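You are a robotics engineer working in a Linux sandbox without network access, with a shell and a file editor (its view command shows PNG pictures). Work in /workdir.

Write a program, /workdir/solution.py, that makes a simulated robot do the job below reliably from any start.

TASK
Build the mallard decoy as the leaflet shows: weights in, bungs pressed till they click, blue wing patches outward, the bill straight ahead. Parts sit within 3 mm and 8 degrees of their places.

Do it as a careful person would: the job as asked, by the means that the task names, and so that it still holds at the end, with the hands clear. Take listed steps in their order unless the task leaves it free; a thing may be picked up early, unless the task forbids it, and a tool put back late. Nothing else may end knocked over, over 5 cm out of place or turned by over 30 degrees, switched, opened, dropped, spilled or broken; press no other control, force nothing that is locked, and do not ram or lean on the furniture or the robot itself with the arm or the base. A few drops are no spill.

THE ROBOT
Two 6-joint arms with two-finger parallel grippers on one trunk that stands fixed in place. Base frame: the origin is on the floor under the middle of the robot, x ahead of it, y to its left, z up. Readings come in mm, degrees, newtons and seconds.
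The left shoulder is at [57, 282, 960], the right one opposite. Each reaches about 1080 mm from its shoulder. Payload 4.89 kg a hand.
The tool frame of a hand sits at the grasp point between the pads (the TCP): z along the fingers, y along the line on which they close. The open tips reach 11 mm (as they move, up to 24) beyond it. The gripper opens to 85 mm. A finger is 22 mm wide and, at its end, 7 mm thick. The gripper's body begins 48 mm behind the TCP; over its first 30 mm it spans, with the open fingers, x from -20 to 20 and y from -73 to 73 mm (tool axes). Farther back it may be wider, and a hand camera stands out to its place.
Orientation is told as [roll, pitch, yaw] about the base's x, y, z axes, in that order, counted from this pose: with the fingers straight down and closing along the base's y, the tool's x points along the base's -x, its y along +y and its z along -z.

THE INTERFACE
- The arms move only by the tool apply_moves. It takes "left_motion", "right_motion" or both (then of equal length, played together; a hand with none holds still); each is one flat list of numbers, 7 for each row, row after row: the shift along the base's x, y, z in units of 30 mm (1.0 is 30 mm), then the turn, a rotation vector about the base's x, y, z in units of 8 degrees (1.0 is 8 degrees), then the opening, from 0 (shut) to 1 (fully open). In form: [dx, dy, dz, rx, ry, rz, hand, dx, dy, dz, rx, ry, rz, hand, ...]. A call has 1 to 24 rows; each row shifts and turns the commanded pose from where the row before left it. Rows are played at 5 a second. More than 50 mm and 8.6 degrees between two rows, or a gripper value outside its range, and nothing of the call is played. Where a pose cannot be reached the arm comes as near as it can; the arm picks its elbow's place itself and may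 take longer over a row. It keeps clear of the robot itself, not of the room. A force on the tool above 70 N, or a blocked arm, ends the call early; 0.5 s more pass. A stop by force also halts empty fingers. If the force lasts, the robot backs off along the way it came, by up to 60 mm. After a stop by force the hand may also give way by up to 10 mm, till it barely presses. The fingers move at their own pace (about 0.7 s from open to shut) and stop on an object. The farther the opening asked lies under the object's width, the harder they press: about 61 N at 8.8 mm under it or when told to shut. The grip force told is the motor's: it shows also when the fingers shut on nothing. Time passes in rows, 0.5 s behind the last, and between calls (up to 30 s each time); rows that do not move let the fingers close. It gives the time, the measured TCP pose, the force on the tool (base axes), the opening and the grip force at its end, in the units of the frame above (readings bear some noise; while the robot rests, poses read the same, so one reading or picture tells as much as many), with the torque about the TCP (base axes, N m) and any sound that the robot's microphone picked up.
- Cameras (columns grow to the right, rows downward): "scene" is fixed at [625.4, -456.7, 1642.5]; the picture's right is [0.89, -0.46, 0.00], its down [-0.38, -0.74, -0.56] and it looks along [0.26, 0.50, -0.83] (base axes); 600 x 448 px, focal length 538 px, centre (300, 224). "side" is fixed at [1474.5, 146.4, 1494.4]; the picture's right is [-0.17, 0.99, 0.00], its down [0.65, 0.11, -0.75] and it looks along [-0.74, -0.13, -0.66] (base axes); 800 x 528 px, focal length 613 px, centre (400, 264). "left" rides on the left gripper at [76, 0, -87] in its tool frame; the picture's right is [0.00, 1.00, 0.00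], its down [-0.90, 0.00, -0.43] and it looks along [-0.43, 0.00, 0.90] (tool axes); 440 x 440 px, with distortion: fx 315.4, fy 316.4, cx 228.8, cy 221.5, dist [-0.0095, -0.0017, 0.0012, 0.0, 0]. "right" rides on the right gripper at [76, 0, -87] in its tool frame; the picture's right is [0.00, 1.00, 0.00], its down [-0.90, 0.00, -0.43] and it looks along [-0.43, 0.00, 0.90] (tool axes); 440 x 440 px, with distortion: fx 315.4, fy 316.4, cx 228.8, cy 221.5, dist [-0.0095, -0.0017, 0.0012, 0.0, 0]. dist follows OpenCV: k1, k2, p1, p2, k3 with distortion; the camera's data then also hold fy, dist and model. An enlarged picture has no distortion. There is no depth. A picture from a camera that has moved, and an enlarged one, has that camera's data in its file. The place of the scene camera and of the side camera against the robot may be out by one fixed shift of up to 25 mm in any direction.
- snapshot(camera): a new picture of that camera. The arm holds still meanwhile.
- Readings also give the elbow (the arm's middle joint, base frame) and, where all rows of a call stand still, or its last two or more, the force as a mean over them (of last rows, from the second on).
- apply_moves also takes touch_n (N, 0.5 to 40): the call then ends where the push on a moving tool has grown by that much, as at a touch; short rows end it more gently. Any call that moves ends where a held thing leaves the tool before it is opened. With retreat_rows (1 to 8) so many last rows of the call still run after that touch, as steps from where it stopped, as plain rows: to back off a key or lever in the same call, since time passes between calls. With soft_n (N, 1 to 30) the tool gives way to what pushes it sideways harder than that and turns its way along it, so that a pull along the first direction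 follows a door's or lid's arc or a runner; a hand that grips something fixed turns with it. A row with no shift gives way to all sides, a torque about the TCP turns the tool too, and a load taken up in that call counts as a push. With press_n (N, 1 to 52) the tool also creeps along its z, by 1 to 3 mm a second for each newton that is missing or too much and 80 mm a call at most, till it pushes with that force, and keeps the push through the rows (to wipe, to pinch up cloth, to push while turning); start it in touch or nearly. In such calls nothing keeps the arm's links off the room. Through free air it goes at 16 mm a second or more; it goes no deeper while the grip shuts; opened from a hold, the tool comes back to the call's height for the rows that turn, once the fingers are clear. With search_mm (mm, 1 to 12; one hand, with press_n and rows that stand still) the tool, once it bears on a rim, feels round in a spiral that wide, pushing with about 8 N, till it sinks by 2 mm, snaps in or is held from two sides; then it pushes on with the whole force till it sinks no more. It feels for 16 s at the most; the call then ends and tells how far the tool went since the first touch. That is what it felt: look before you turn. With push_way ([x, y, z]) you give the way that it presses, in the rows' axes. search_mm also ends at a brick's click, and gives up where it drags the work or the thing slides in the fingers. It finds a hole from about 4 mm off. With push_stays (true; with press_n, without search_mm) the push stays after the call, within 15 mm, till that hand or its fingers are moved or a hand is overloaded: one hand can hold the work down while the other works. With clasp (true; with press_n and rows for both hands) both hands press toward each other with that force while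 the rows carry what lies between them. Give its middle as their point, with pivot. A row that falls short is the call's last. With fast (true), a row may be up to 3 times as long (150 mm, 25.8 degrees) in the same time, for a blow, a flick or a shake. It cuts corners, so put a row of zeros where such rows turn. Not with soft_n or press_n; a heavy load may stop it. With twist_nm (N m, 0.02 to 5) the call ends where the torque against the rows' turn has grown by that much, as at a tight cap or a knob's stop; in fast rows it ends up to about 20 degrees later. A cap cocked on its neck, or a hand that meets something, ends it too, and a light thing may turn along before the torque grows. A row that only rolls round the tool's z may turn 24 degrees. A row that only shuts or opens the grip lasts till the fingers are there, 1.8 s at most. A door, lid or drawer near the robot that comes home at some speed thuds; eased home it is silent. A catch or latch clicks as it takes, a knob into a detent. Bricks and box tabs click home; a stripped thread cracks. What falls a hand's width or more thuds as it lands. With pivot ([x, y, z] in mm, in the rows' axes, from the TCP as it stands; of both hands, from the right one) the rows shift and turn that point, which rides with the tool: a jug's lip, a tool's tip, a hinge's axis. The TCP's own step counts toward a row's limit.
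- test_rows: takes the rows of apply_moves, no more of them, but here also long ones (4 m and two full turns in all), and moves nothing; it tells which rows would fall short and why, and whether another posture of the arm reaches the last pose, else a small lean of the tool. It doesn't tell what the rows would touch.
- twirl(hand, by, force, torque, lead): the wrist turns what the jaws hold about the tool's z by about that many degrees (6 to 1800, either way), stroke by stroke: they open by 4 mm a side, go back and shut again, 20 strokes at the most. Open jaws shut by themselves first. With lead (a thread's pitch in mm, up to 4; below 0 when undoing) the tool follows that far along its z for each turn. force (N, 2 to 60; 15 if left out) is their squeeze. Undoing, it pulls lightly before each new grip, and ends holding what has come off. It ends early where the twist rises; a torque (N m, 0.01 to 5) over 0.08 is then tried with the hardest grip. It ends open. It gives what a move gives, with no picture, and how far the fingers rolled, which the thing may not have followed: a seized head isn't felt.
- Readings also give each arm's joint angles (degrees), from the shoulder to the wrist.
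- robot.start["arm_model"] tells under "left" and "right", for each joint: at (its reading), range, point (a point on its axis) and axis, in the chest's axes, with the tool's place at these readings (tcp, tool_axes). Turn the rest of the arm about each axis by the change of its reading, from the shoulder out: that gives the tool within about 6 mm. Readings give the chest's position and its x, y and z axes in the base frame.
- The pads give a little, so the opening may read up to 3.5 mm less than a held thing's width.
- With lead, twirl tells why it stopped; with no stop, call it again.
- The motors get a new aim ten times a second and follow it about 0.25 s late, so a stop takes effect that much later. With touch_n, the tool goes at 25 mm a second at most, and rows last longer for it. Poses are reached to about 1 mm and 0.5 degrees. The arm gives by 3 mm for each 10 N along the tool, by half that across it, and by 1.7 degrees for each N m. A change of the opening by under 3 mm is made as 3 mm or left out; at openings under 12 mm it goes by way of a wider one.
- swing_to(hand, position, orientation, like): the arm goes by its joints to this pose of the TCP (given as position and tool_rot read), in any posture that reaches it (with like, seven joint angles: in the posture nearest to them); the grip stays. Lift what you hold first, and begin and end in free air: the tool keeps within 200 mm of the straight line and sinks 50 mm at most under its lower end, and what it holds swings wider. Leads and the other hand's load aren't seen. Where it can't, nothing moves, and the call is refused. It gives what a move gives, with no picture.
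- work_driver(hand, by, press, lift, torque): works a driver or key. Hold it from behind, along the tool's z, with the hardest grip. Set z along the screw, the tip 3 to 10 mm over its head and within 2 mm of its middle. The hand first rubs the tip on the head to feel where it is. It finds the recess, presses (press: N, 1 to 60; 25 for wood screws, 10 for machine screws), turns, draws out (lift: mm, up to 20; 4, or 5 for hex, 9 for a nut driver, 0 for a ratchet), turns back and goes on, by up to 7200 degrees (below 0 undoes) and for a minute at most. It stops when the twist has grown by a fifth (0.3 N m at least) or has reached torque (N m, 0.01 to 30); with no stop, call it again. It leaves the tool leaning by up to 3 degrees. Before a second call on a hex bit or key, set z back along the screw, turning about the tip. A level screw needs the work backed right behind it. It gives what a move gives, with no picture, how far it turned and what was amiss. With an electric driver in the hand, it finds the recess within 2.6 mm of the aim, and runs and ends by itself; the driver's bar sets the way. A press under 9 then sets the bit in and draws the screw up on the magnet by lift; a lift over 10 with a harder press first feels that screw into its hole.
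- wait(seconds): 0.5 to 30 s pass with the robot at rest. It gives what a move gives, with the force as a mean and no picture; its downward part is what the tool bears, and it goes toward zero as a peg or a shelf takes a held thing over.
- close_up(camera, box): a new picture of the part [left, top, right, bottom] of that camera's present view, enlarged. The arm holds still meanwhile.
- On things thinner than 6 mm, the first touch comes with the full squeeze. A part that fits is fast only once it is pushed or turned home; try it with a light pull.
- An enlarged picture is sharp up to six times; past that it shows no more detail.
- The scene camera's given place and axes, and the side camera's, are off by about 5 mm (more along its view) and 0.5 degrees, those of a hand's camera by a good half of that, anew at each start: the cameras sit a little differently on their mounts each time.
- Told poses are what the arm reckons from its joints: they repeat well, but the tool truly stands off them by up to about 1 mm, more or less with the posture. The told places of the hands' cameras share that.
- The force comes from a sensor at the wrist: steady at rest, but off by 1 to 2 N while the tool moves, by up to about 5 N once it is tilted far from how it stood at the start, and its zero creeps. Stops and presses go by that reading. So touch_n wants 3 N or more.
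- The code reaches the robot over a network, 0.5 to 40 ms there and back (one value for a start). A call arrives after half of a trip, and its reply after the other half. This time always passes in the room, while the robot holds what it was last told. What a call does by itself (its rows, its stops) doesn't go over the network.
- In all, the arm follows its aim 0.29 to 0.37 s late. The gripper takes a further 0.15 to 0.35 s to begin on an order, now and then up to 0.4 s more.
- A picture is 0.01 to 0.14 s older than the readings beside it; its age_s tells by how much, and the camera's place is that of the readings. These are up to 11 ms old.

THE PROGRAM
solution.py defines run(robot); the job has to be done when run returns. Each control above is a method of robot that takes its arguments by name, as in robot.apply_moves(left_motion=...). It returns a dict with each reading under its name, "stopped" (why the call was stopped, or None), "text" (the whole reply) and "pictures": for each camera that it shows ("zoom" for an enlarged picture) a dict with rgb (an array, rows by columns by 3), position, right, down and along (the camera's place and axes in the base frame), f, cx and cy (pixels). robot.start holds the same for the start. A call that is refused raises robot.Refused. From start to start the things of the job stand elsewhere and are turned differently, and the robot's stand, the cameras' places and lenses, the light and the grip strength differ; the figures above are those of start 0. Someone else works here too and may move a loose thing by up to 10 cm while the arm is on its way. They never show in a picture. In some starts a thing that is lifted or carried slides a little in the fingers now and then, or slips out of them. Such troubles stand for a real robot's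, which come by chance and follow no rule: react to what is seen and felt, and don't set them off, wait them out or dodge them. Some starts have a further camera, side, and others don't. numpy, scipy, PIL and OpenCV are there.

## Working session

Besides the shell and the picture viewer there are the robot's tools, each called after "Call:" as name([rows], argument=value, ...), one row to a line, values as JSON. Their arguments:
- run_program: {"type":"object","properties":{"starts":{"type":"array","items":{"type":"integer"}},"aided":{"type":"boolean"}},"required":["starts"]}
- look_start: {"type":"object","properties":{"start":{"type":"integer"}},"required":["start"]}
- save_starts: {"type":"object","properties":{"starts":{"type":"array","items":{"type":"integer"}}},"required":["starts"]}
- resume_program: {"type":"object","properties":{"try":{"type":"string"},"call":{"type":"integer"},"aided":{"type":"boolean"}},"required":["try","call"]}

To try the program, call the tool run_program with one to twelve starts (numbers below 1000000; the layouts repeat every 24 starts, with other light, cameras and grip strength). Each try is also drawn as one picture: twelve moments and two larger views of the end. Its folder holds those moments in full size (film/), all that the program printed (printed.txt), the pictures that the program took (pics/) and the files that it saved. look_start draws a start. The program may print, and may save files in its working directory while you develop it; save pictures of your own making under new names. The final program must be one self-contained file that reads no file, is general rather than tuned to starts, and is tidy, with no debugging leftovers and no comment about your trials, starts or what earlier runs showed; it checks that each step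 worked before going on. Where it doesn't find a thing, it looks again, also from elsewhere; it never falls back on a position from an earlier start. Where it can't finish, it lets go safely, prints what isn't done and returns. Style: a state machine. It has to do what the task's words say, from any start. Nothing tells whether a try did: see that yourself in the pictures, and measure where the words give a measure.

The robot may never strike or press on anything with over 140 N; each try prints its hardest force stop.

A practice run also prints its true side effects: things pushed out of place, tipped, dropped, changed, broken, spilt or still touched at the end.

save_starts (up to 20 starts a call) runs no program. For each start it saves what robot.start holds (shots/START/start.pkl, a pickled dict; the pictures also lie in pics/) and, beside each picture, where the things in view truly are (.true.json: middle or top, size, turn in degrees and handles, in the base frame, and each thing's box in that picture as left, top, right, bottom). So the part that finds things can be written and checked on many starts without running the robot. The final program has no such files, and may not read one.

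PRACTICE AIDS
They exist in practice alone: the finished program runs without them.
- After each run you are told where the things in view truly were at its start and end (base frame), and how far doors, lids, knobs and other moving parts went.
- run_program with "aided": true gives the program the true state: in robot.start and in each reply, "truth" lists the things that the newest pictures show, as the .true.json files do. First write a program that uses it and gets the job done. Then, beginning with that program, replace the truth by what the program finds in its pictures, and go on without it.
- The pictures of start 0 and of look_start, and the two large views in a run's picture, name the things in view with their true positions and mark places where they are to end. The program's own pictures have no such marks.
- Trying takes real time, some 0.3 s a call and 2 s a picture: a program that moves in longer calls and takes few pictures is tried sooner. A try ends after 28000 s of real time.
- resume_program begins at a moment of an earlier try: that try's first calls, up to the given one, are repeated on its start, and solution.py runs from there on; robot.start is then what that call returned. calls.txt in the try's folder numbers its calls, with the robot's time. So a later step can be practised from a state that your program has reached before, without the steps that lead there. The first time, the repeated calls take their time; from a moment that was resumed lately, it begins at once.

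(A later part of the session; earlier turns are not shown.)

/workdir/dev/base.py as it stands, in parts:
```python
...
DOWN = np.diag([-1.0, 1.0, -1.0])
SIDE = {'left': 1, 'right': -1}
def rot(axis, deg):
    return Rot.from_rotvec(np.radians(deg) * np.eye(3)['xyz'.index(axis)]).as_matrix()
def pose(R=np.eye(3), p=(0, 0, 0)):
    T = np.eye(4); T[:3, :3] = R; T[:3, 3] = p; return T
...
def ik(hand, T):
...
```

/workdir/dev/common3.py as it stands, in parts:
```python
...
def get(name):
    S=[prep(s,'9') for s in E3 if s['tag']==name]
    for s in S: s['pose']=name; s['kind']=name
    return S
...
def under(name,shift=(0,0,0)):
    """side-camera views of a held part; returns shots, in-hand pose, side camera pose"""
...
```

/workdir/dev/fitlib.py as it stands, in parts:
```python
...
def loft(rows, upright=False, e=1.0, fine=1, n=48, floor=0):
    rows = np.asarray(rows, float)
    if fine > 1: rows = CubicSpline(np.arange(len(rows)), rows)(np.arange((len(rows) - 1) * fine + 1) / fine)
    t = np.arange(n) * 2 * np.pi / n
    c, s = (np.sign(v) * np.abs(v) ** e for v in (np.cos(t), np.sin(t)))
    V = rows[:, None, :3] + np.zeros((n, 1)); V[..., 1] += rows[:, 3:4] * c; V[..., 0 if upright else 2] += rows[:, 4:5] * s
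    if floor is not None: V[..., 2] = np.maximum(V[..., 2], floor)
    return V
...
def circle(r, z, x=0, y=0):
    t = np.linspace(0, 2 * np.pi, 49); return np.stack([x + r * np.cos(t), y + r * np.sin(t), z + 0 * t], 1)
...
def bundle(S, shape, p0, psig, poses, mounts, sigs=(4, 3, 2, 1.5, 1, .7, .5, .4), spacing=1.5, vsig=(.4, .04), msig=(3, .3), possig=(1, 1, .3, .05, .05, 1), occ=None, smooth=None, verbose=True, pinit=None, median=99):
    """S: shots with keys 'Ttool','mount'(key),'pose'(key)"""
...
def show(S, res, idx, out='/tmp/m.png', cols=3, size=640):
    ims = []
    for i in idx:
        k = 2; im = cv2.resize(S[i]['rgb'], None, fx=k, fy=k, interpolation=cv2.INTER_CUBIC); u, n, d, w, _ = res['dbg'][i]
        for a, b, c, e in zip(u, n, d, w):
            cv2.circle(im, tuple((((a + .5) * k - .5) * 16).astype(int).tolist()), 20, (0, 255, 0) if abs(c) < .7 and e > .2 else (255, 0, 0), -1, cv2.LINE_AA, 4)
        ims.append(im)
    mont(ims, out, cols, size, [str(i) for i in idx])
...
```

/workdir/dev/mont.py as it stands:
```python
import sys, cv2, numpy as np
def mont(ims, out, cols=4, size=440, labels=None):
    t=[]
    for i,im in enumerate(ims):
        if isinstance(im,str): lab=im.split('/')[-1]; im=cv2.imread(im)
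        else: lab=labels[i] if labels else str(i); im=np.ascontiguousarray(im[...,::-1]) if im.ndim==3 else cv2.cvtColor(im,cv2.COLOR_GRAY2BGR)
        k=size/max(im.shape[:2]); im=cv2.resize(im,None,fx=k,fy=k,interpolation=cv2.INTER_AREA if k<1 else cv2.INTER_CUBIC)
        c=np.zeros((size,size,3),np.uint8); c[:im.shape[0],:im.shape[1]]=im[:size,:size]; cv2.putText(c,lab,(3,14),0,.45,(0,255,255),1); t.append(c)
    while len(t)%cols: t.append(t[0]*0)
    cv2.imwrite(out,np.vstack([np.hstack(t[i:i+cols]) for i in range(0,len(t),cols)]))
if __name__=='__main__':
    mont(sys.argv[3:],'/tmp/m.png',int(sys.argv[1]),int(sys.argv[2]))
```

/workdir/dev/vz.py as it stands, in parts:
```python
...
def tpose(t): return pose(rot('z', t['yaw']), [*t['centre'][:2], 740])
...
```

View /tmp/m.png

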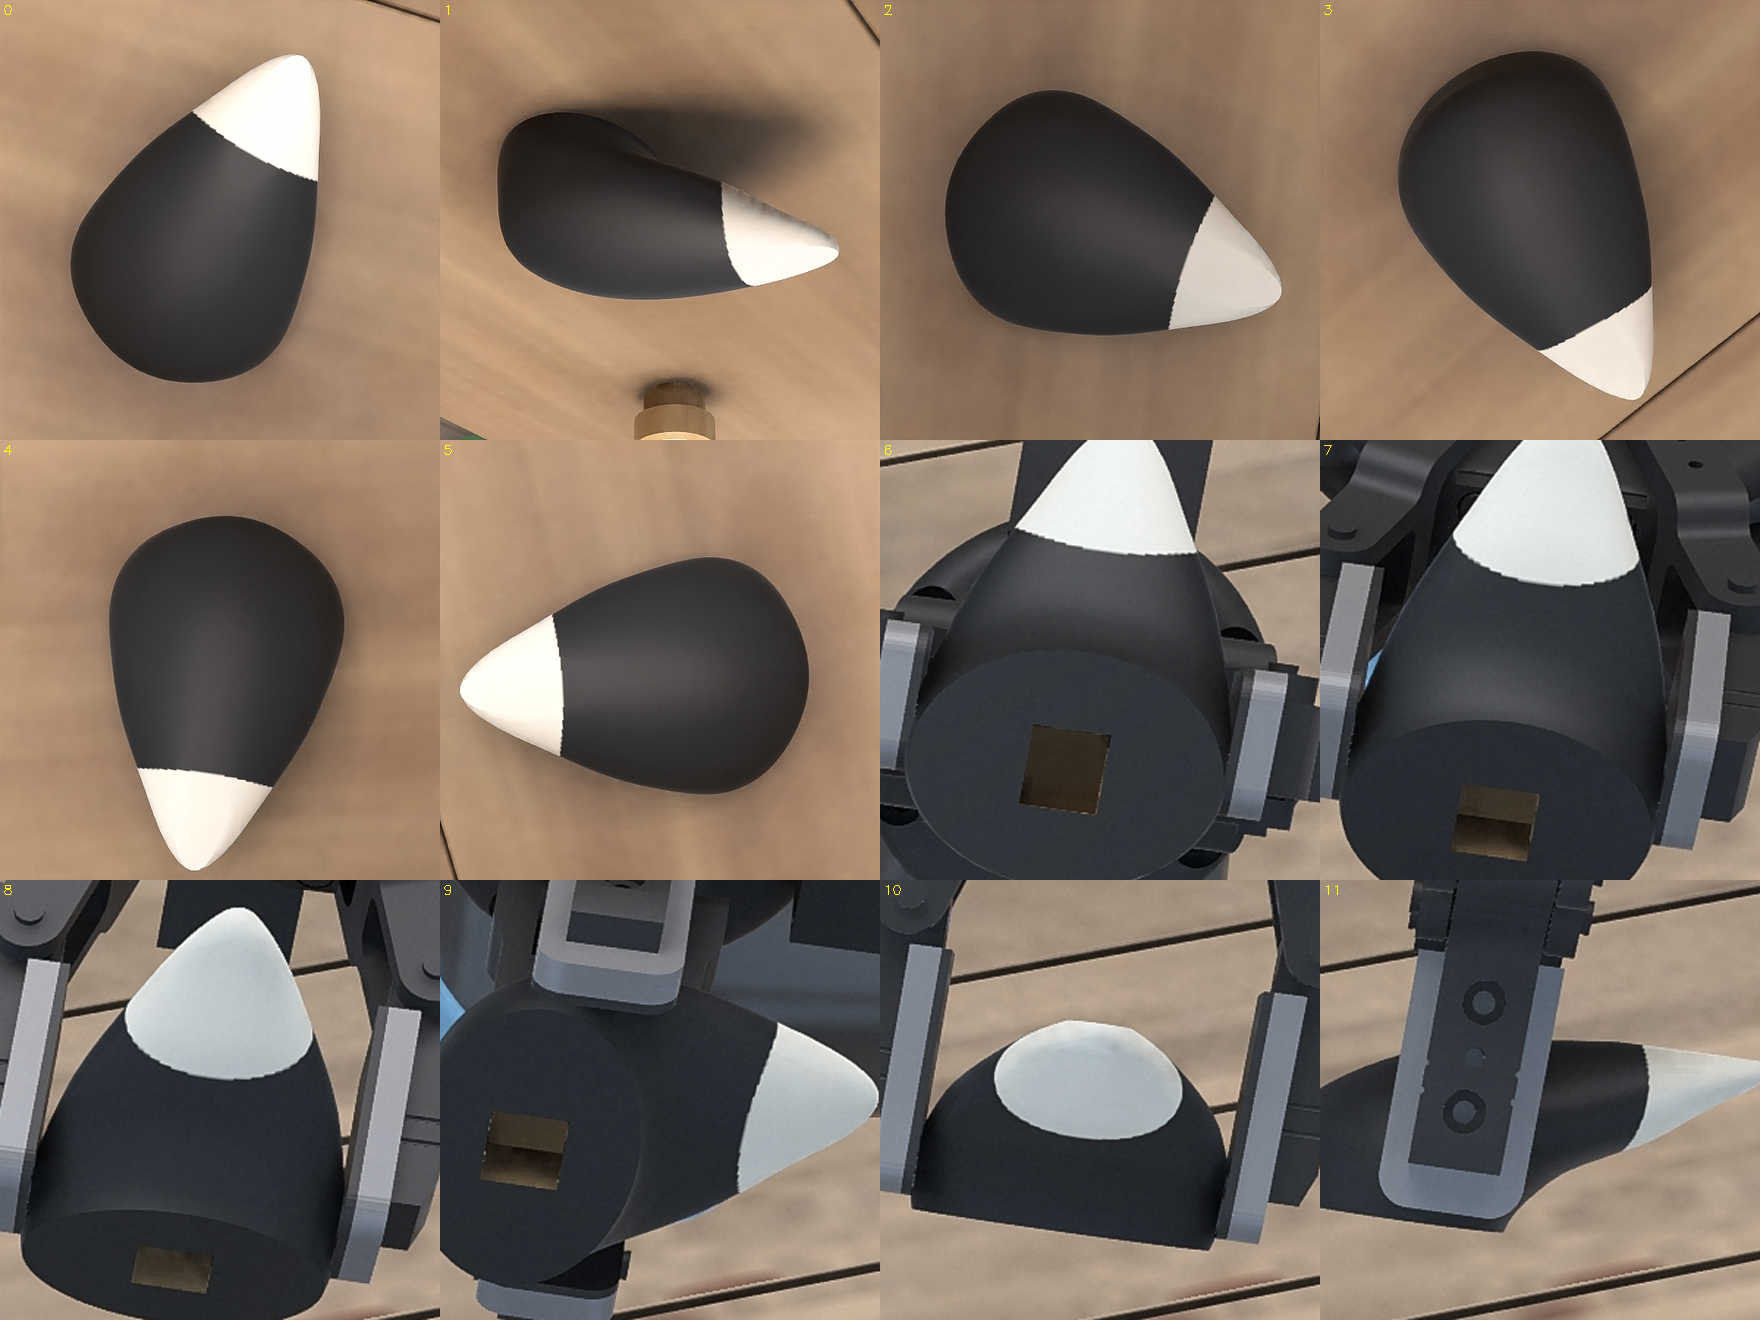

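View /tmp/m2.png

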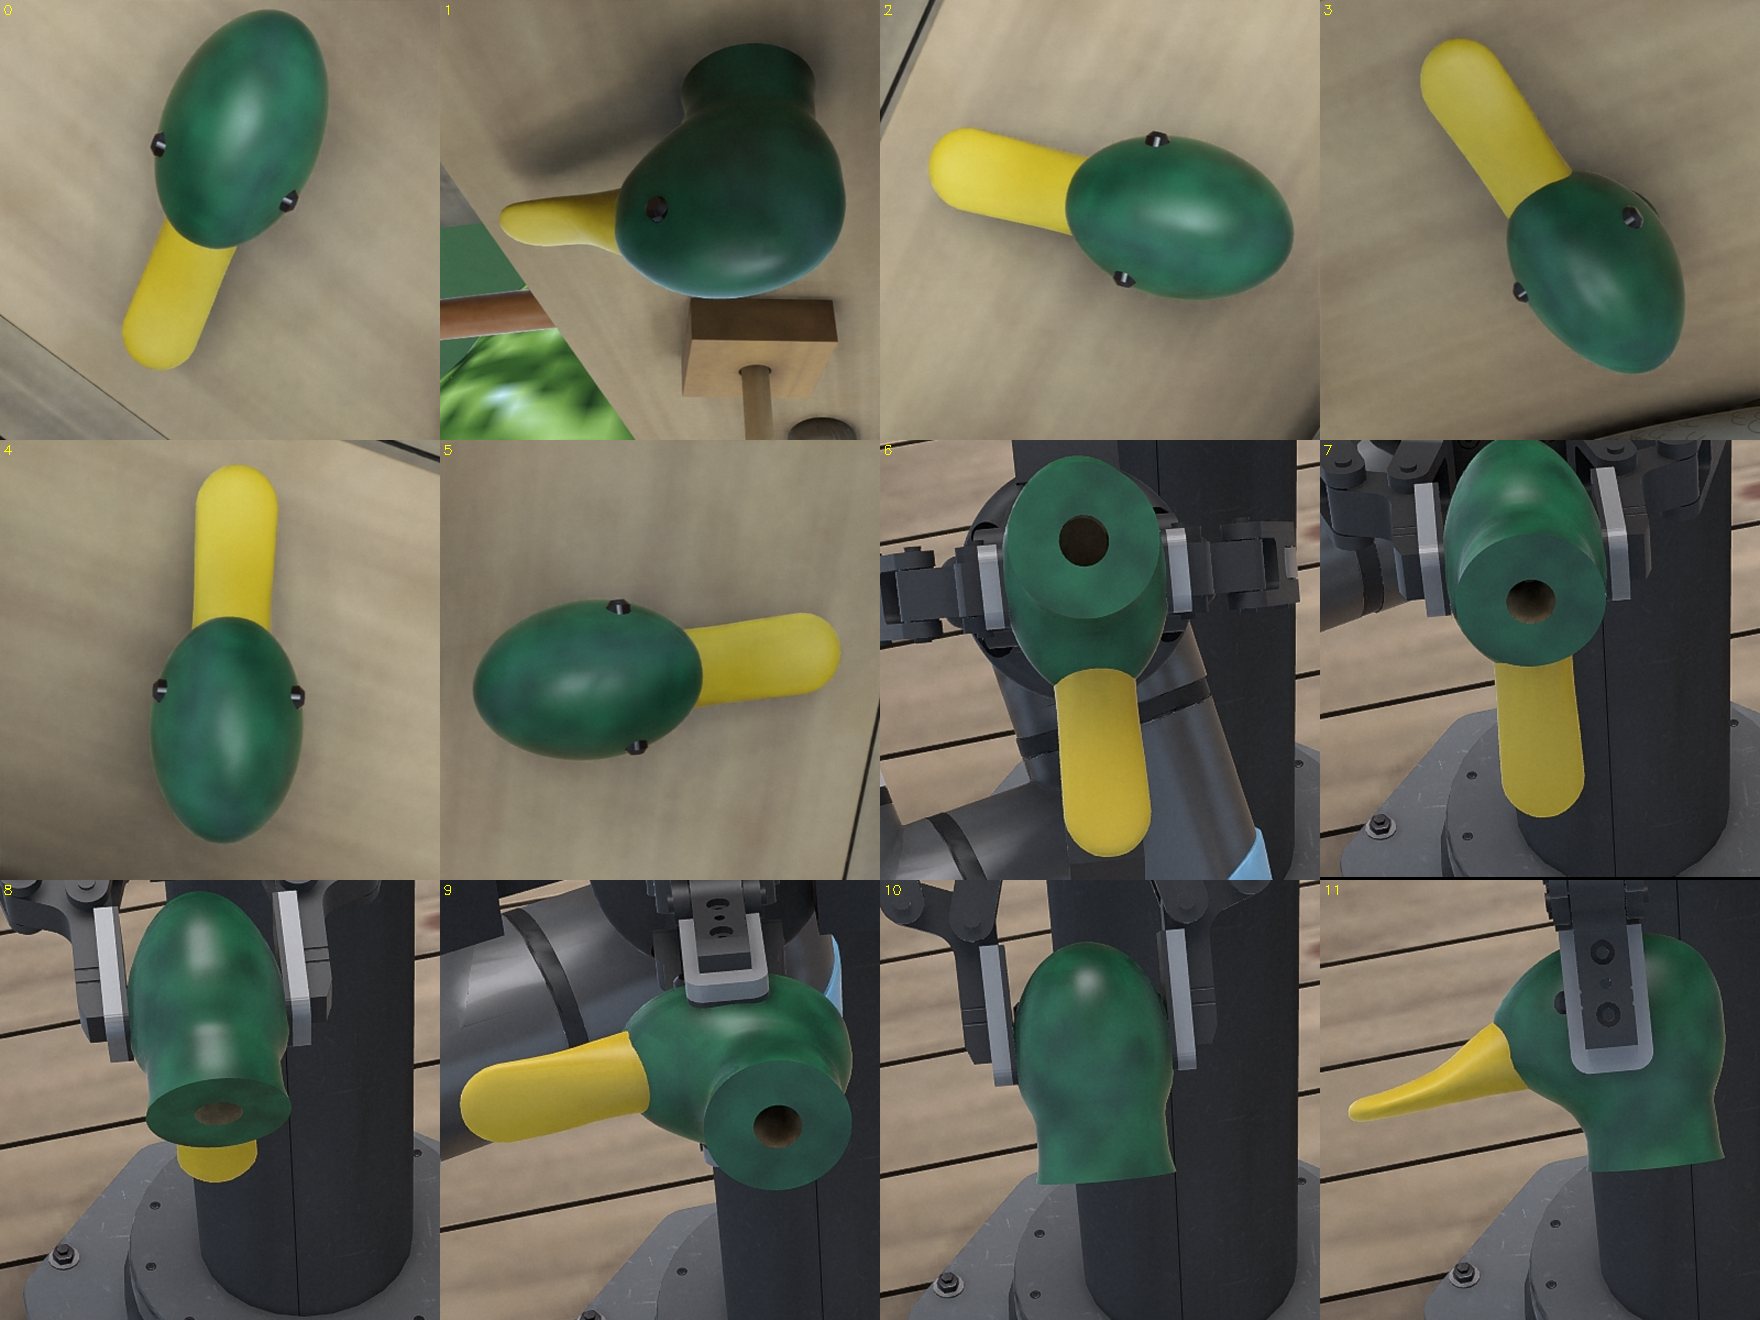

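```bash
cd /workdir/dev; cat > ftail.py <<'E'
from common3 import *
n='decoy tail'
S=get(n); poses={n:tpose(S[0]['true'])}; mounts={('9','left'):M9['9','left']}
U,poses[n+' hand'],mounts['side']=under(n); S+=U
names='sx sw wx wk wq e egg'.split()
p0=[16,6,-17,0,0,1,0]; sg=[2,.5,2,.3,.001,.1,.1]
Z=np.array([0,6,12,18,23,27,29.5,31]); K=len(p0)
p0+=[35,35.5,34.5,31,22,5,-15,-31]+[-3,-8,-14,-23,-30,-34,-35.5,-35]+[24,25,24.5,21.5,17,11,6,1]; sg+=[3]*24
def shape(p,kind):
    d=dict(zip(names,p)); f,b,w=np.reshape(p[K:],(3,-1))
    V=loft(np.c_[(f+b)/2,0*f,Z,w,(f-b)/2],True,d['e'],3,64)
    c=np.sin(np.arange(64)*2*np.pi/64); V[...,1]*=1+d['egg']*c
    sq=np.array([(1,1,0),(-1,1,0),(-1,-1,0),(1,-1,0),(1,1,0)])*d['sw']+[d['sx'],0,0]
    # white boundary
    g=V[...,0]-(d['wx']+d['wk']*(V[...,2]-22))
    cur=[]
    t=np.linspace(0,1,12)
    # march along half rings
    half=V[:,np.r_[48:64,0:17]]; gh=g[:,np.r_[48:64,0:17]]
    lo=np.interp(0,-np.minimum.accumulate(gh[:,0]),np.arange(len(V))); hi=np.interp(0,-np.minimum.accumulate(gh[:,-1]),np.arange(len(V)))
    ks=lo+(hi-lo)*(1-np.cos(np.linspace(0,np.pi,15)))/2; pts=[]
    for k in ks:
        i=min(int(k),len(V)-2); R=half[i]*(1-k+i)+half[i+1]*(k-i); gg=gh[i]*(1-k+i)+gh[i+1]*(k-i)
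        pts.append([np.interp(0,gg,R[:,j]) for j in range(3)])
    pts=np.array(pts)
    return dict(solids=[V],curves=[pts[4:],pts[4:]*[1,-1,1],sq,V[0,np.r_[0:64,0]]] ,skip=3,eps=.6)
if __name__=='__main__':
    sm=np.zeros((15,K+24))
    for k in range(3):
        for i in range(5): sm[k*5+i,K+8*k+i:K+8*k+i+4]=np.array([1,-3,3,-1])*.2
    r=bundle(S,shape,p0,sg,poses,mounts,spacing=1,possig={None:(1,1,.7,.03,.03,1),n+' hand':(2,2,2,2,2,2)},msig={None:(.1,.03),'side':(5,.3)},vsig=(.2,.04),sigs=(3,3,2,2,1.5,1.5,1,1,.7,.5,.4,.3,.3),smooth=sm)
    print({k:(round(float(v),2),round(float(e),2)) for k,v,e in zip(names,r['p'],r['psd'])}); print(r['p'][K:].reshape(3,-1))
    print(r['dpose']); print(r['dmount']); print(r['dview'].std(0))
    pickle.dump(r,open('tail.res','wb')); show(S,r,[0,1,4,6,12,16,17,19,21],size=600)
E
time python3 ftail.py
```

```text
sig 3 n 5675 med 0.091 inl 0.80
sig 3 n 5580 med 0.084 inl 0.85
sig 2 n 5566 med 0.068 inl 0.87
sig 2 n 5543 med 0.066 inl 0.87
sig 1.5 n 5536 med 0.057 inl 0.88
sig 1.5 n 5484 med 0.055 inl 0.88
sig 1 n 5492 med 0.044 inl 0.88
sig 1 n 5441 med 0.042 inl 0.88
sig 0.7 n 5443 med 0.036 inl 0.88
sig 0.5 n 5432 med 0.032 inl 0.88
sig 0.4 n 5423 med 0.030 inl 0.89
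sig 0.3 n 5418 med 0.030 inl 0.89
sig 0.3 n 5421 med 0.030 inl 0.89
{'sx': (16.14, 0.54), 'sw': (6.0, 0.03), 'wx': (-19.45, 0.55), 'wk': (0.25, 0.02), 'wq': (0.0, 0.0), 'e': (1.0, 0.0), 'egg': (-0.0, 0.0)}
[[ 33.57  33.51  33.69  31.36  22.78  11.76  -5.97 -29.26]
 [ -1.39  -4.22 -12.32 -22.89 -29.33 -35.39 -36.92 -36.89]
 [ 24.    24.97  24.43  21.94  17.69  12.47   8.05   3.17]]
[[ 1.11  0.07  0.04 -0.    0.   -0.21]
 [ 1.05 -0.04 -0.61 -0.09 -0.07 -0.12]]
[[ 0.01  0.04  0.02 -0.01  0.01 -0.  ]
 [ 3.87  0.05  0.46  0.01 -0.14  0.16]]
[0.11 0.09 0.08 0.01 0.   0.  ]
real	0m5.937s
user	0m10.121s
sys	0m0.286s
```

View /tmp/m.png

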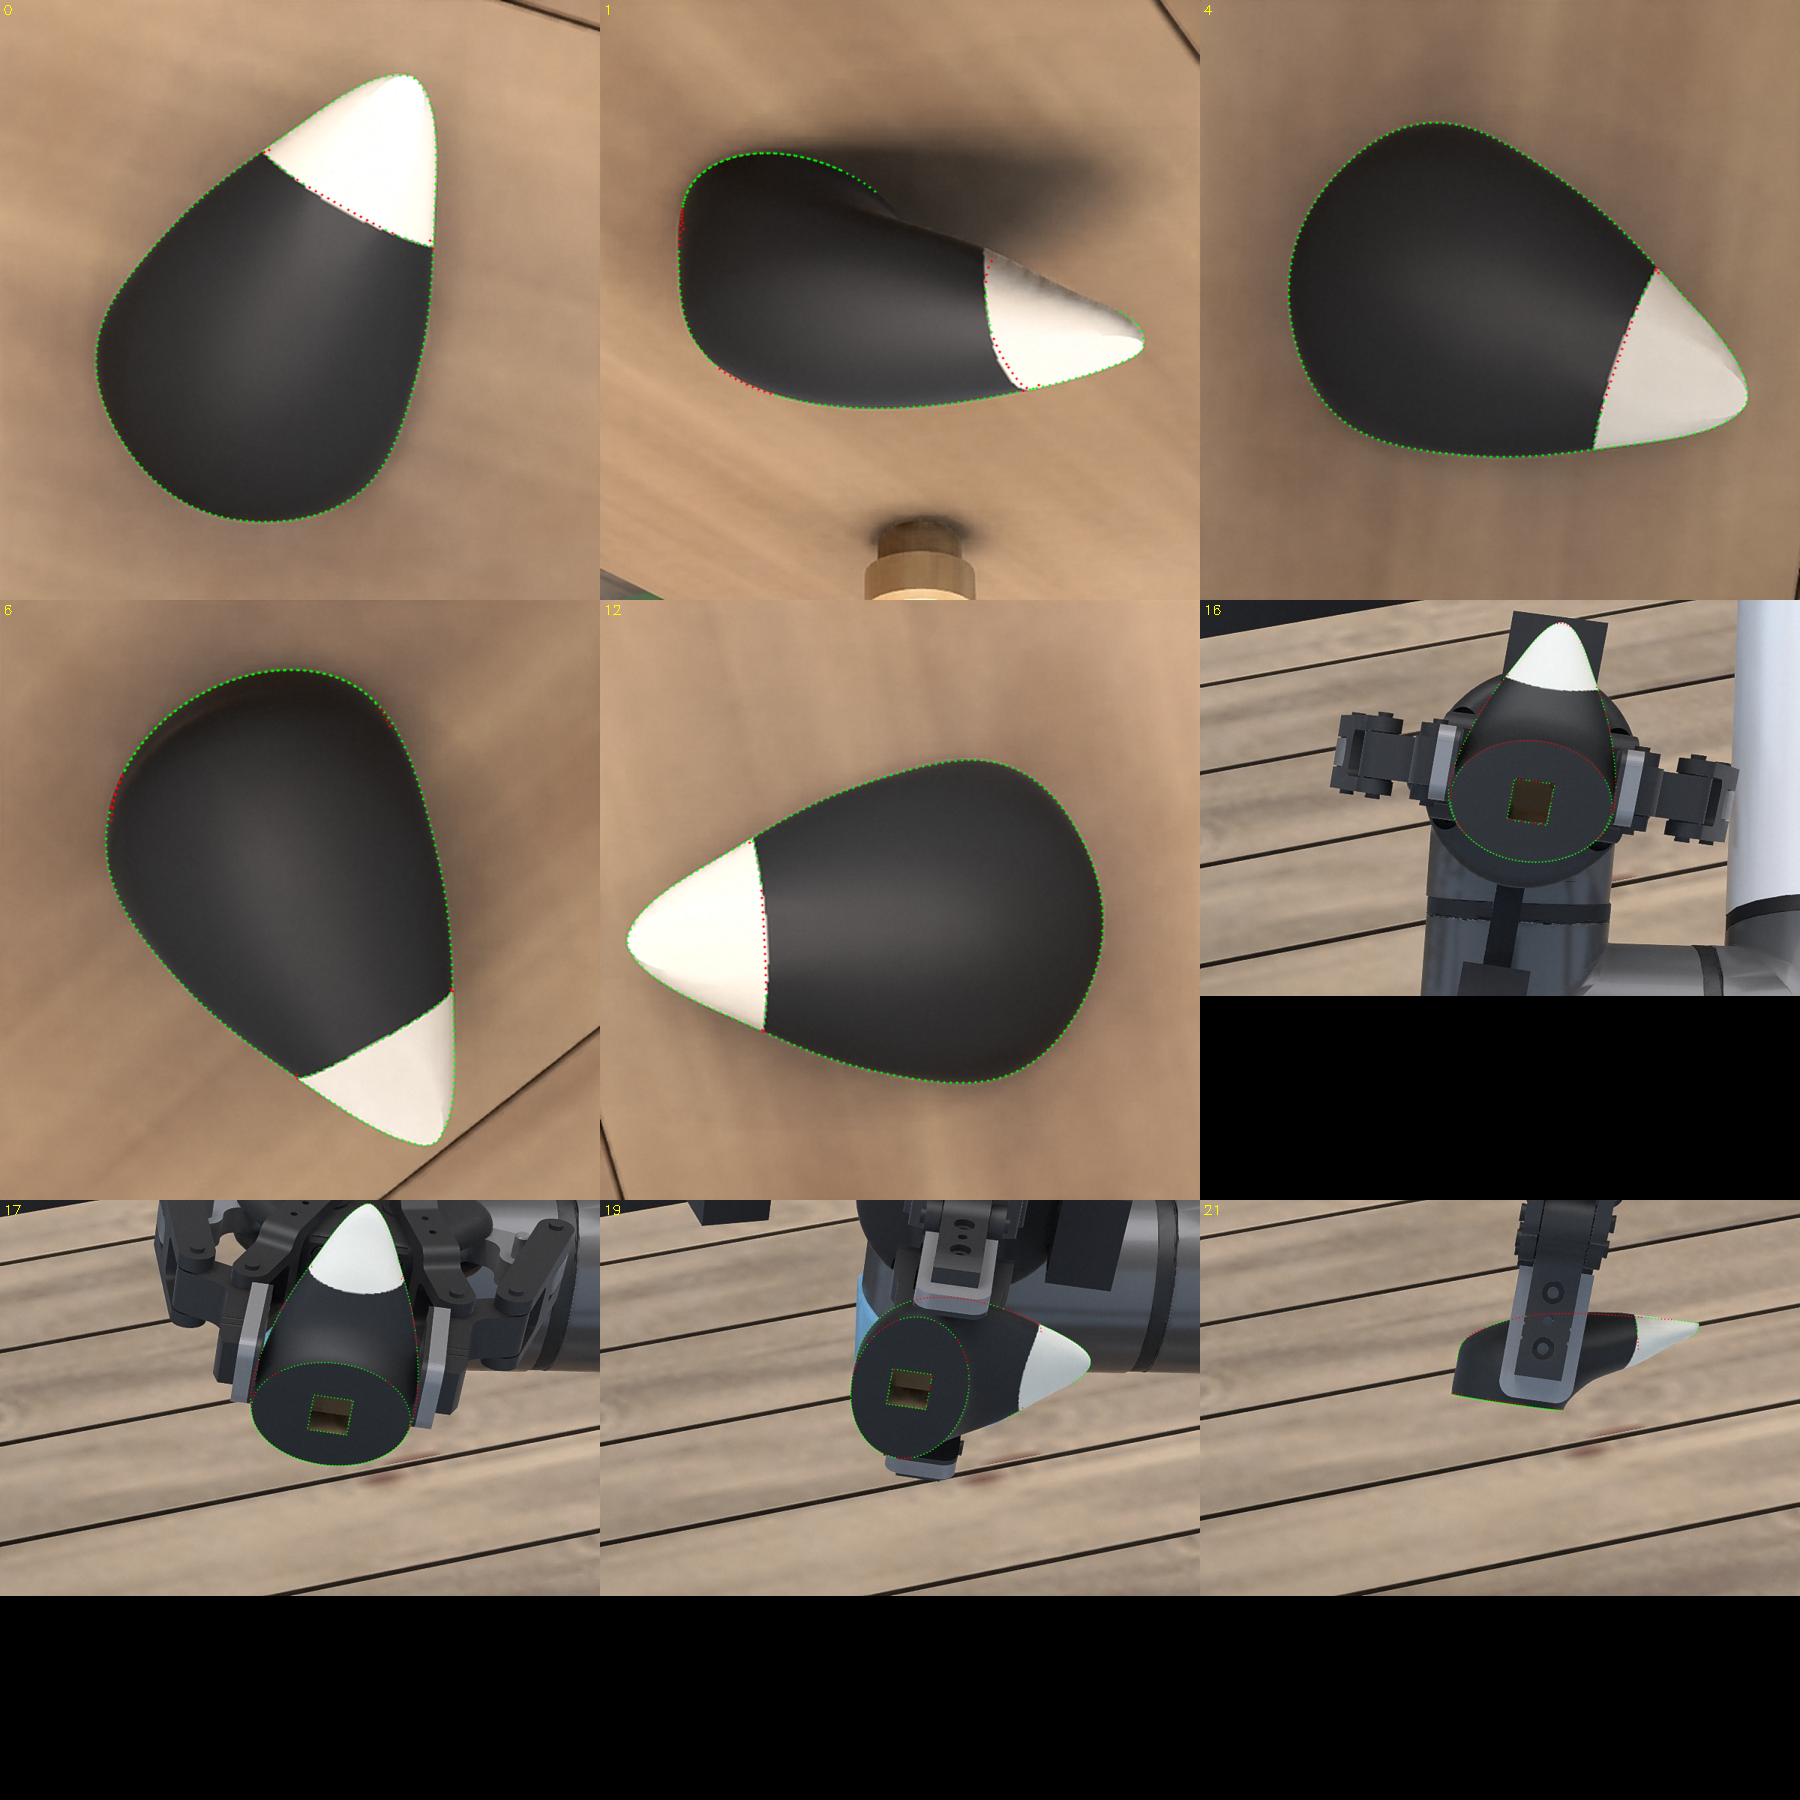

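```bash
cd /workdir/dev; cat > ftail2.py <<'E'
from ftail import *
r0=pickle.load(open('tail.res','rb'))
q=r0['p'][K:].reshape(3,-1).copy(); q[:2]-=16.12
for k in poses: poses[k]=r0['poses'][k]@pose(p=(16.12,0,0))
mounts=r0['mounts']
p0=[14.5,-35.5,1,0,22,7.5]+list(q.ravel()); sg=[2]*6+[.01]+[1]*23
def shape(p,kind):
    f,b,w=np.reshape(p[6:],(3,-1))
    V=loft(np.c_[(f+b)/2,0*f,Z,w,(f-b)/2],True,1,3,64)
    sq=np.array([(1,1,0),(-1,1,0),(-1,-1,0),(1,-1,0),(1,1,0)])*6.
    t=np.radians(np.linspace(-90,90,25)); c=np.cos(t)
    return dict(solids=[V],curves=[np.c_[p[1]+p[2]*c+p[3]*c*c,p[0]*np.sin(t),p[4]+p[5]*c],sq],skip=3,eps=.9)
if __name__=='__main__':
    r=bundle(S,shape,p0,sg,poses,mounts,spacing=1,possig={None:(1,1,.7,.03,.03,1),n+' hand':(2,2,2,2,2,2)},msig={None:(.1,.03),'side':(5,.3)},vsig=(.2,.04),sigs=(2,1.5,1,.7,.5,.4,.3,.3))
    print(r['p'][:6]); print(r['p'][6:].reshape(3,-1)); print(r['dpose'])
    pickle.dump(r,open('tail2.res','wb')); show(S,r,[0,1,12],'/tmp/m2.png',size=500)
E
python3 ftail2.py
cat > fhead.py <<'E'
from common3 import *
n='decoy head'
O=pose(p=(-31,0,0))
S=get(n); poses={n:tpose(S[0]['true'])@O}; mounts={('9','right'):M9['9','right']}
U,To,mounts['side']=under(n); S+=U; poses[n+' hand']=To@O
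names='sr n0 n1 n1x ex ey ez er'.split()
p0=[6.3,19.5,18.5,0,25,19.5,45,3.3]; sg=[.5,2,2,2,3,2,3,1]
Z=np.array([16,22,30,38,46,54,60,63,64]); K=len(p0)
p0+=[20,28,39,43,40,32,22,13,7]+[-18.5,-20,-22,-22.5,-21.5,-18,-12,-5,1]+[18.5,20,22,22.5,21,17,11.5,6,1.5]; sg+=[3]*27; K2=len(p0)
X=np.array([38,48,58,68,76,81,83.3,84])
p0+=[33,29,25.5,23,21.5,20.7,20.3,20.2]+[10.5,10.8,11,11.3,10.5,7.5,4,1]+[9.5,6.5,4.3,3.3,3,2.3,1.4,.4]; sg+=[3]*24
p0+=[1,0]; sg+=[.2,1]
def shape(p,kind):
    d=dict(zip(names,p)); f,b,w=np.reshape(p[K:K2],(3,-1))
    V=loft(np.c_[(f+b)/2,0*f,Z,w,(f-b)/2],True,1,3,64)
    N=loft([(0,0,0,d['n0'],d['n0']),(d['n1x'],0,12,d['n1'],d['n1'])],True,1,1,64)
    z,w,h=np.reshape(p[K2:K2+24],(3,-1))
    B=loft(np.c_[X+p[-1]*(X-38)/46,0*X,z,w,h],False,p[-2],3,32)
    a=np.radians([-80,-40,0,40,80])
    E=[loft([(d['ex'],s*d['ey'],d['ez']+d['er']*np.sin(t),d['er']*np.cos(t),d['er']*np.cos(t)) for t in a],True,n=12) for s in (1,-1)]
    return dict(solids=[V,N,B]+E,curves=[circle(d['sr'],0)],skip=3,eps=.3,merge=[])
if __name__=='__main__':
    sm=[]
    for o,m in [(K+9*k,9) for k in range(3)]+[(K2+8*k,8) for k in range(3)]:
        for i in range(m-3): v=np.zeros(len(p0)); v[o+i:o+i+4]=np.array([1,-3,3,-1])*.2; sm.append(v)
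    r=bundle(S,shape,p0,sg,poses,mounts,spacing=1,possig={None:(1,1,.7,.03,.03,1),n+' hand':(2,2,2,2,2,2)},msig={None:(.1,.03),'side':(5,.3)},vsig=(.2,.04),sigs=(3,3,2,2,1.5,1.5,1,1,.7,.5,.4,.3,.3),smooth=np.array(sm))
    print({k:(round(float(v),2),round(float(e),2)) for k,v,e in zip(names,r['p'],r['psd'])}); print(r['p'][K:K2].reshape(3,-1)); print(r['p'][K2:K2+24].reshape(3,-1),r['p'][-2:])
    print(r['dpose']); print(r['dmount']); print(r['dview'].std(0))
    pickle.dump(r,open('head.res','wb')); show(S,r,[0,1,4,6,12,16,19,20,21],size=600)
E
time python3 fhead.py
```

```text
sig 2 n 4024 med 0.043 inl 0.92
sig 1.5 n 4329 med 0.040 inl 0.92
sig 1 n 4333 med 0.035 inl 0.93
sig 0.7 n 4339 med 0.033 inl 0.93
sig 0.5 n 4336 med 0.031 inl 0.93
sig 0.4 n 4323 med 0.030 inl 0.93
sig 0.3 n 4313 med 0.029 inl 0.94
sig 0.3 n 4294 med 0.029 inl 0.94
[ 14.26 -34.94   0.     2.01  22.18   8.99]
[[ 17.45  17.33  17.56  15.22   6.59  -3.53 -21.86 -45.11]
 [-17.54 -20.22 -28.35 -39.01 -45.34 -51.63 -52.82 -52.99]
 [ 23.98  24.96  24.43  21.93  17.7   12.46   8.13   3.25]]
[[-0.01  0.    0.03 -0.    0.    0.01]
 [ 0.   -0.08 -0.13 -0.02  0.02  0.02]]
sig 3 n 5994 med 0.107 inl 0.68
sig 3 n 5957 med 0.101 inl 0.69
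sig 2 n 5782 med 0.079 inl 0.74
sig 2 n 5751 med 0.076 inl 0.75
sig 1.5 n 5762 med 0.070 inl 0.76
sig 1.5 n 5758 med 0.068 inl 0.77
sig 1 n 5772 med 0.060 inl 0.78
sig 1 n 5760 med 0.058 inl 0.79
sig 0.7 n 5791 med 0.053 inl 0.80
sig 0.5 n 5758 med 0.049 inl 0.80
sig 0.4 n 5782 med 0.048 inl 0.80
sig 0.3 n 5752 med 0.048 inl 0.81
sig 0.3 n 5782 med 0.048 inl 0.81
{'sr': (6.39, 0.03), 'n0': (19.47, 0.02), 'n1': (17.81, 0.06), 'n1x': (-0.05, 0.09), 'ex': (19.97, 0.06), 'ey': (17.65, 0.1), 'ez': (45.99, 0.09), 'er': (3.5, 0.08)}
[[ 21.5   30.52  38.91  40.9   39.4   31.75  22.21  12.81   6.37]
 [-19.12 -20.43 -22.57 -23.01 -22.44 -19.36 -13.09  -4.68   2.15]
 [ 16.86  20.43  22.09  21.92  20.21  16.16  10.69   4.17  -0.44]]
[[33.74 29.38 26.3  24.43 23.16 22.55 22.18 22.22]
 [11.27  9.64 10.43 11.71 11.11  7.78  4.23  0.77]
 [ 9.58  6.79  4.65  3.64  3.24  2.98  2.01  0.39]] [ 0.93 -1.02]
[[ 1.27  0.94 -0.28  0.   -0.    0.15]
 [ 0.24  0.84 -0.72  0.24  0.26 -0.05]]
[[-0.05  0.04 -0.01 -0.01 -0.01  0.  ]
 [-0.21  1.15  0.17  0.04  0.08  0.14]]
[0.12 0.12 0.09 0.01 0.01 0.01]
real	0m6.719s
user	0m12.267s
sys	0m0.313s
```

View /tmp/m.png

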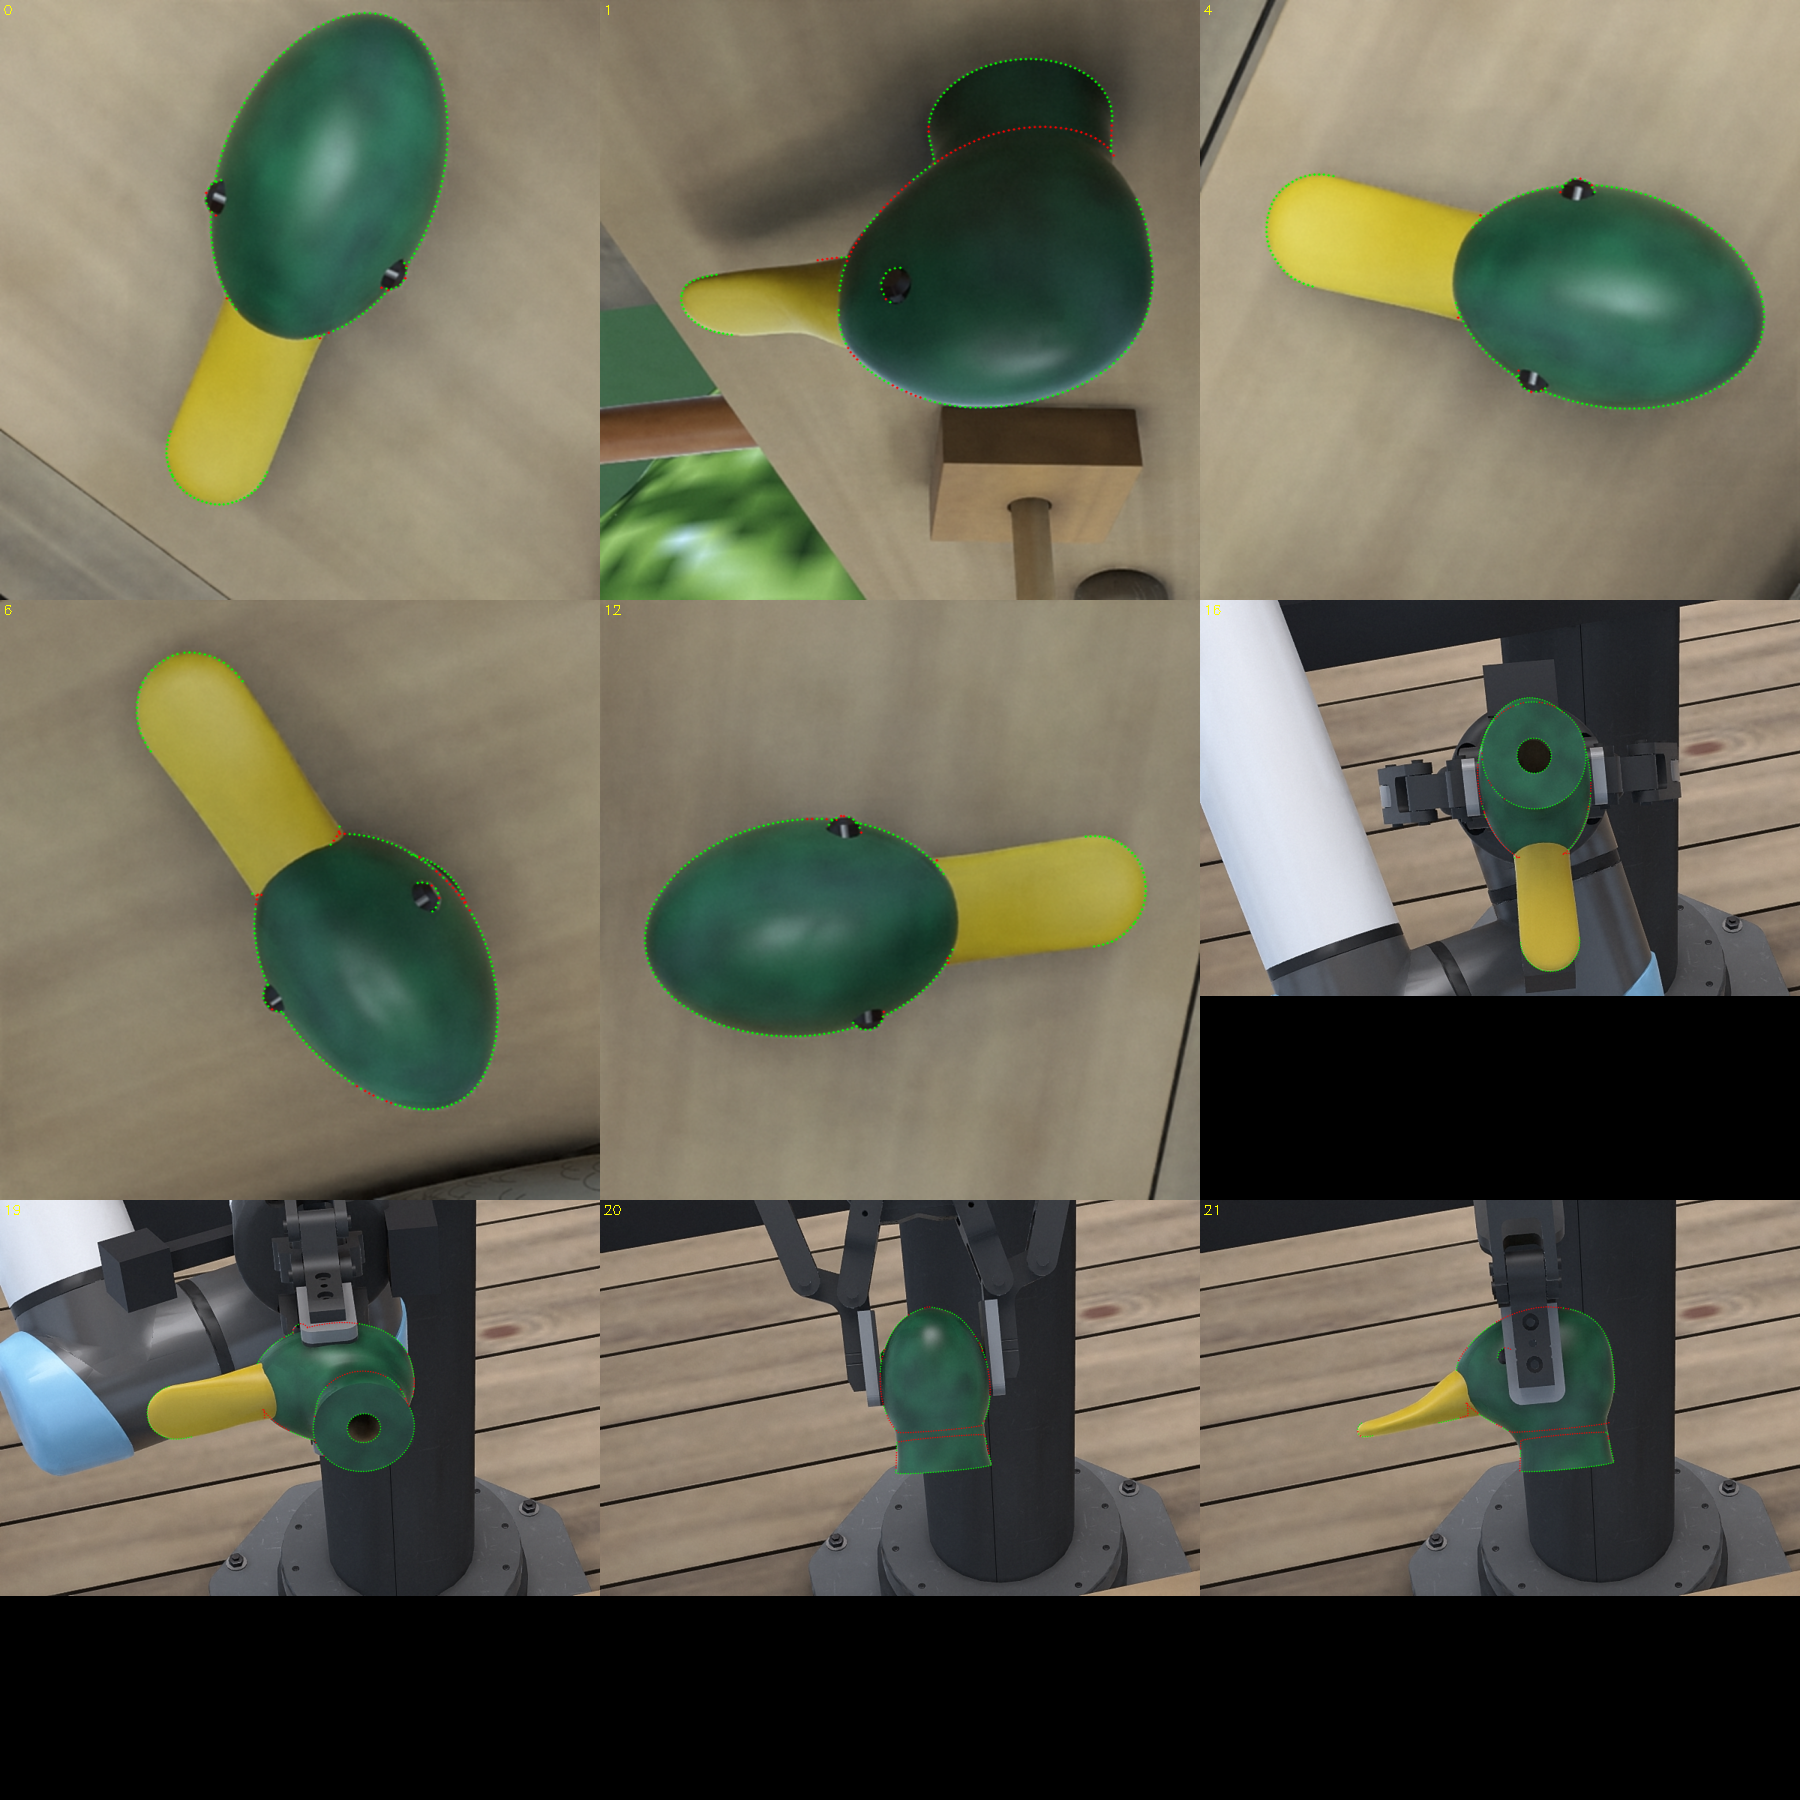

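```bash
cd /workdir/dev; cat > truth.py <<'E'
import json,glob
def truth(s):
    out=[]
    for f in sorted(glob.glob(f'/workdir/shots/{s}/pics/*.true.json')):
        d=json.load(open(f)); d=d if isinstance(d,list) else d.get('things',d)
        for t in d:
            if not any(t['name']==o['name'] and t['centre']==o['centre'] for o in out): out.append(t)
    return out
E
cat > /tmp/a.py <<'E'
import sys; sys.path.insert(0,'/workdir/dev')
from vz import *
from truth import truth
def grasp(p,pitch,roll,flip): return pose(rot('y',pitch)@rot('x',roll)@rot('z',180*flip)@DOWN,p)
for s in range(20):
    th={t['name']:t for t in truth(s)}; B=tpose(th['decoy body']); line=f"{s:2d} {th['decoy body']['centre'][:2]} {th['decoy body']['yaw']:5.0f} "
    for n,p in [('LW',(8,31,61+22)),('RW',(8,-31,61+22)),('tail',(-97,0,61+22)),('head',(95,0,70+48))]:
        o=''
        for h in SIDE:
            best=None
            for roll in (0,5,10,15,20,25,30):
                ok=[pt for pt in sorted(range(-45,46,5),key=abs) for sg in (1,-1) if ik(h,B@grasp(p,pt,sg*roll,0))[1]<809]
                if ok: best=(roll,ok[0]); break
            o+=f'{h[0]}{best[0]:2d}/{best[1]:3d} ' if best else h[0]+'  --   '
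        line+=f'| {n} {o}'
    print(line)
E
python3 /tmp/a.py
```

```text
 0 [875.0, 189.0]    91 | LW l 0/  0 r 0/-40 | RW l 0/  0 r20/-40 | tail l 0/  0 r 0/-30 | head l 0/  0 r  --   
 1 [913.0, -126.0]   -98 | LW l25/-40 r 0/ 10 | RW l 5/-40 r 0/  0 | tail l 5/-40 r 0/ 20 | head l30/-35 r 0/  0 
 2 [867.0, 105.0]   -81 | LW l 0/  0 r 5/ 45 | RW l 0/  0 r 0/ 15 | tail l 0/  0 r10/ 35 | head l 0/ -5 r 0/ 20 
 3 [870.0, -17.0]   -90 | LW l 0/-25 r 0/ 10 | RW l 0/  0 r 0/  0 | tail l 0/  0 r 0/ 20 | head l 0/-30 r 0/  0 
 4 [915.0, -84.0]   -65 | LW l 0/-35 r10/  0 | RW l 0/-25 r 0/  0 | tail l 0/ -5 r 5/  0 | head l  --   r 5/ -5 
 5 [854.0, 1.0]   -94 | LW l 0/-15 r 0/  5 | RW l 0/  0 r 0/  0 | tail l 0/  0 r 0/ 20 | head l 0/-20 r 0/  0 
 6 [906.0, 92.0]    92 | LW l 0/  0 r 0/-30 | RW l 0/ 15 r15/-35 | tail l 0/ 20 r 0/-25 | head l 0/  0 r15/-45 
 7 [867.0, 93.0]   -89 | LW l 0/  0 r 0/ 40 | RW l 0/  0 r 0/ 10 | tail l 0/  0 r 5/ 40 | head l 0/ -5 r 0/  5 
 8 [858.0, 80.0]    81 | LW l 0/  0 r 0/ -5 | RW l 0/  0 r 0/-25 | tail l 0/  0 r 0/  0 | head l 0/  0 r 0/-40 
 9 [850.0, -76.0]    81 | LW l 0/  0 r 0/  0 | RW l 0/ 35 r 0/  0 | tail l 0/ 40 r 0/  0 | head l 0/  0 r 0/ -5 
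10 [921.0, 4.0]    89 | LW l 0/ 10 r 0/-15 | RW l 5/ 35 r 5/-40 | tail l 5/ 40 r 0/ -5 | head l 0/ 10 r 5/-45 
11 [852.0, 62.0]     4 | LW l 0/  0 r 0/-10 | RW l 0/  0 r 0/ -5 | tail l 0/  0 r 0/  0 | head l 0/-15 r 0/-30 
12 [915.0, 104.0]  -114 | LW l10/  0 r 0/ 35 | RW l 0/  0 r 0/ 20 | tail l 0/ 20 r  --   | head l 5/  0 r 0/ 10 
13 [936.0, 62.0]  -104 | LW l15/-10 r 5/ 40 | RW l 0/-10 r 0/ 25 | tail l10/  0 r30/ 45 | head l10/-20 r 0/ 15 
14 [827.0, 32.0]  -168 | LW l 0/  0 r 0/  0 | RW l 0/  0 r 0/  0 | tail l 0/ 10 r 0/ 20 | head l 0/  0 r 0/  0 
15 [928.0, 102.0]   104 | LW l 0/  0 r10/-30 | RW l 0/ 15 r30/-35 | tail l 0/ 30 r15/-25 | head l 0/  0 r25/-45 
16 [916.0, -97.0]   -98 | LW l20/-40 r 0/ 15 | RW l 0/-45 r 0/  0 | tail l 5/-30 r 0/ 25 | head l20/-45 r 0/  0 
17 [885.0, -31.0]   -69 | LW l 0/-20 r10/  0 | RW l 0/ -5 r 0/  0 | tail l 0/  0 r 0/ 20 | head l 0/-35 r 5/  0 
18 [911.0, -58.0]  -115 | LW l25/  0 r 0/ 10 | RW l10/  0 r 0/  0 | tail l15/  0 r 0/ 30 | head l15/-30 r 0/  0 
19 [874.0, 10.0]   -90 | LW l 0/-20 r 0/ 20 | RW l 0/  0 r 0/  0 | tail l 0/  0 r 0/ 30 | head l 0/-25 r 0/  0 
```

```bash
cd /workdir/dev; cat > /tmp/a.py <<'E'
import sys; sys.path.insert(0,'/workdir/dev')
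from vz import *
ims=[]
for r in (0,2,3,12):
    ims+=[s['rgb'] for s in pickle.load(open(f'../runs/007_start{r}/e4.pkl','rb')) if s['tag']=='survey1']
mont(ims,'/tmp/m.png',4,440)
ims=[pickle.load(open(f'../shots/{s}/start.pkl','rb'))['pictures'][h]['rgb'] for s in range(20) for h in SIDE]
mont(ims,'/tmp/m2.png',8,230)
E
python3 /tmp/a.py
```

```text
(no output)
```

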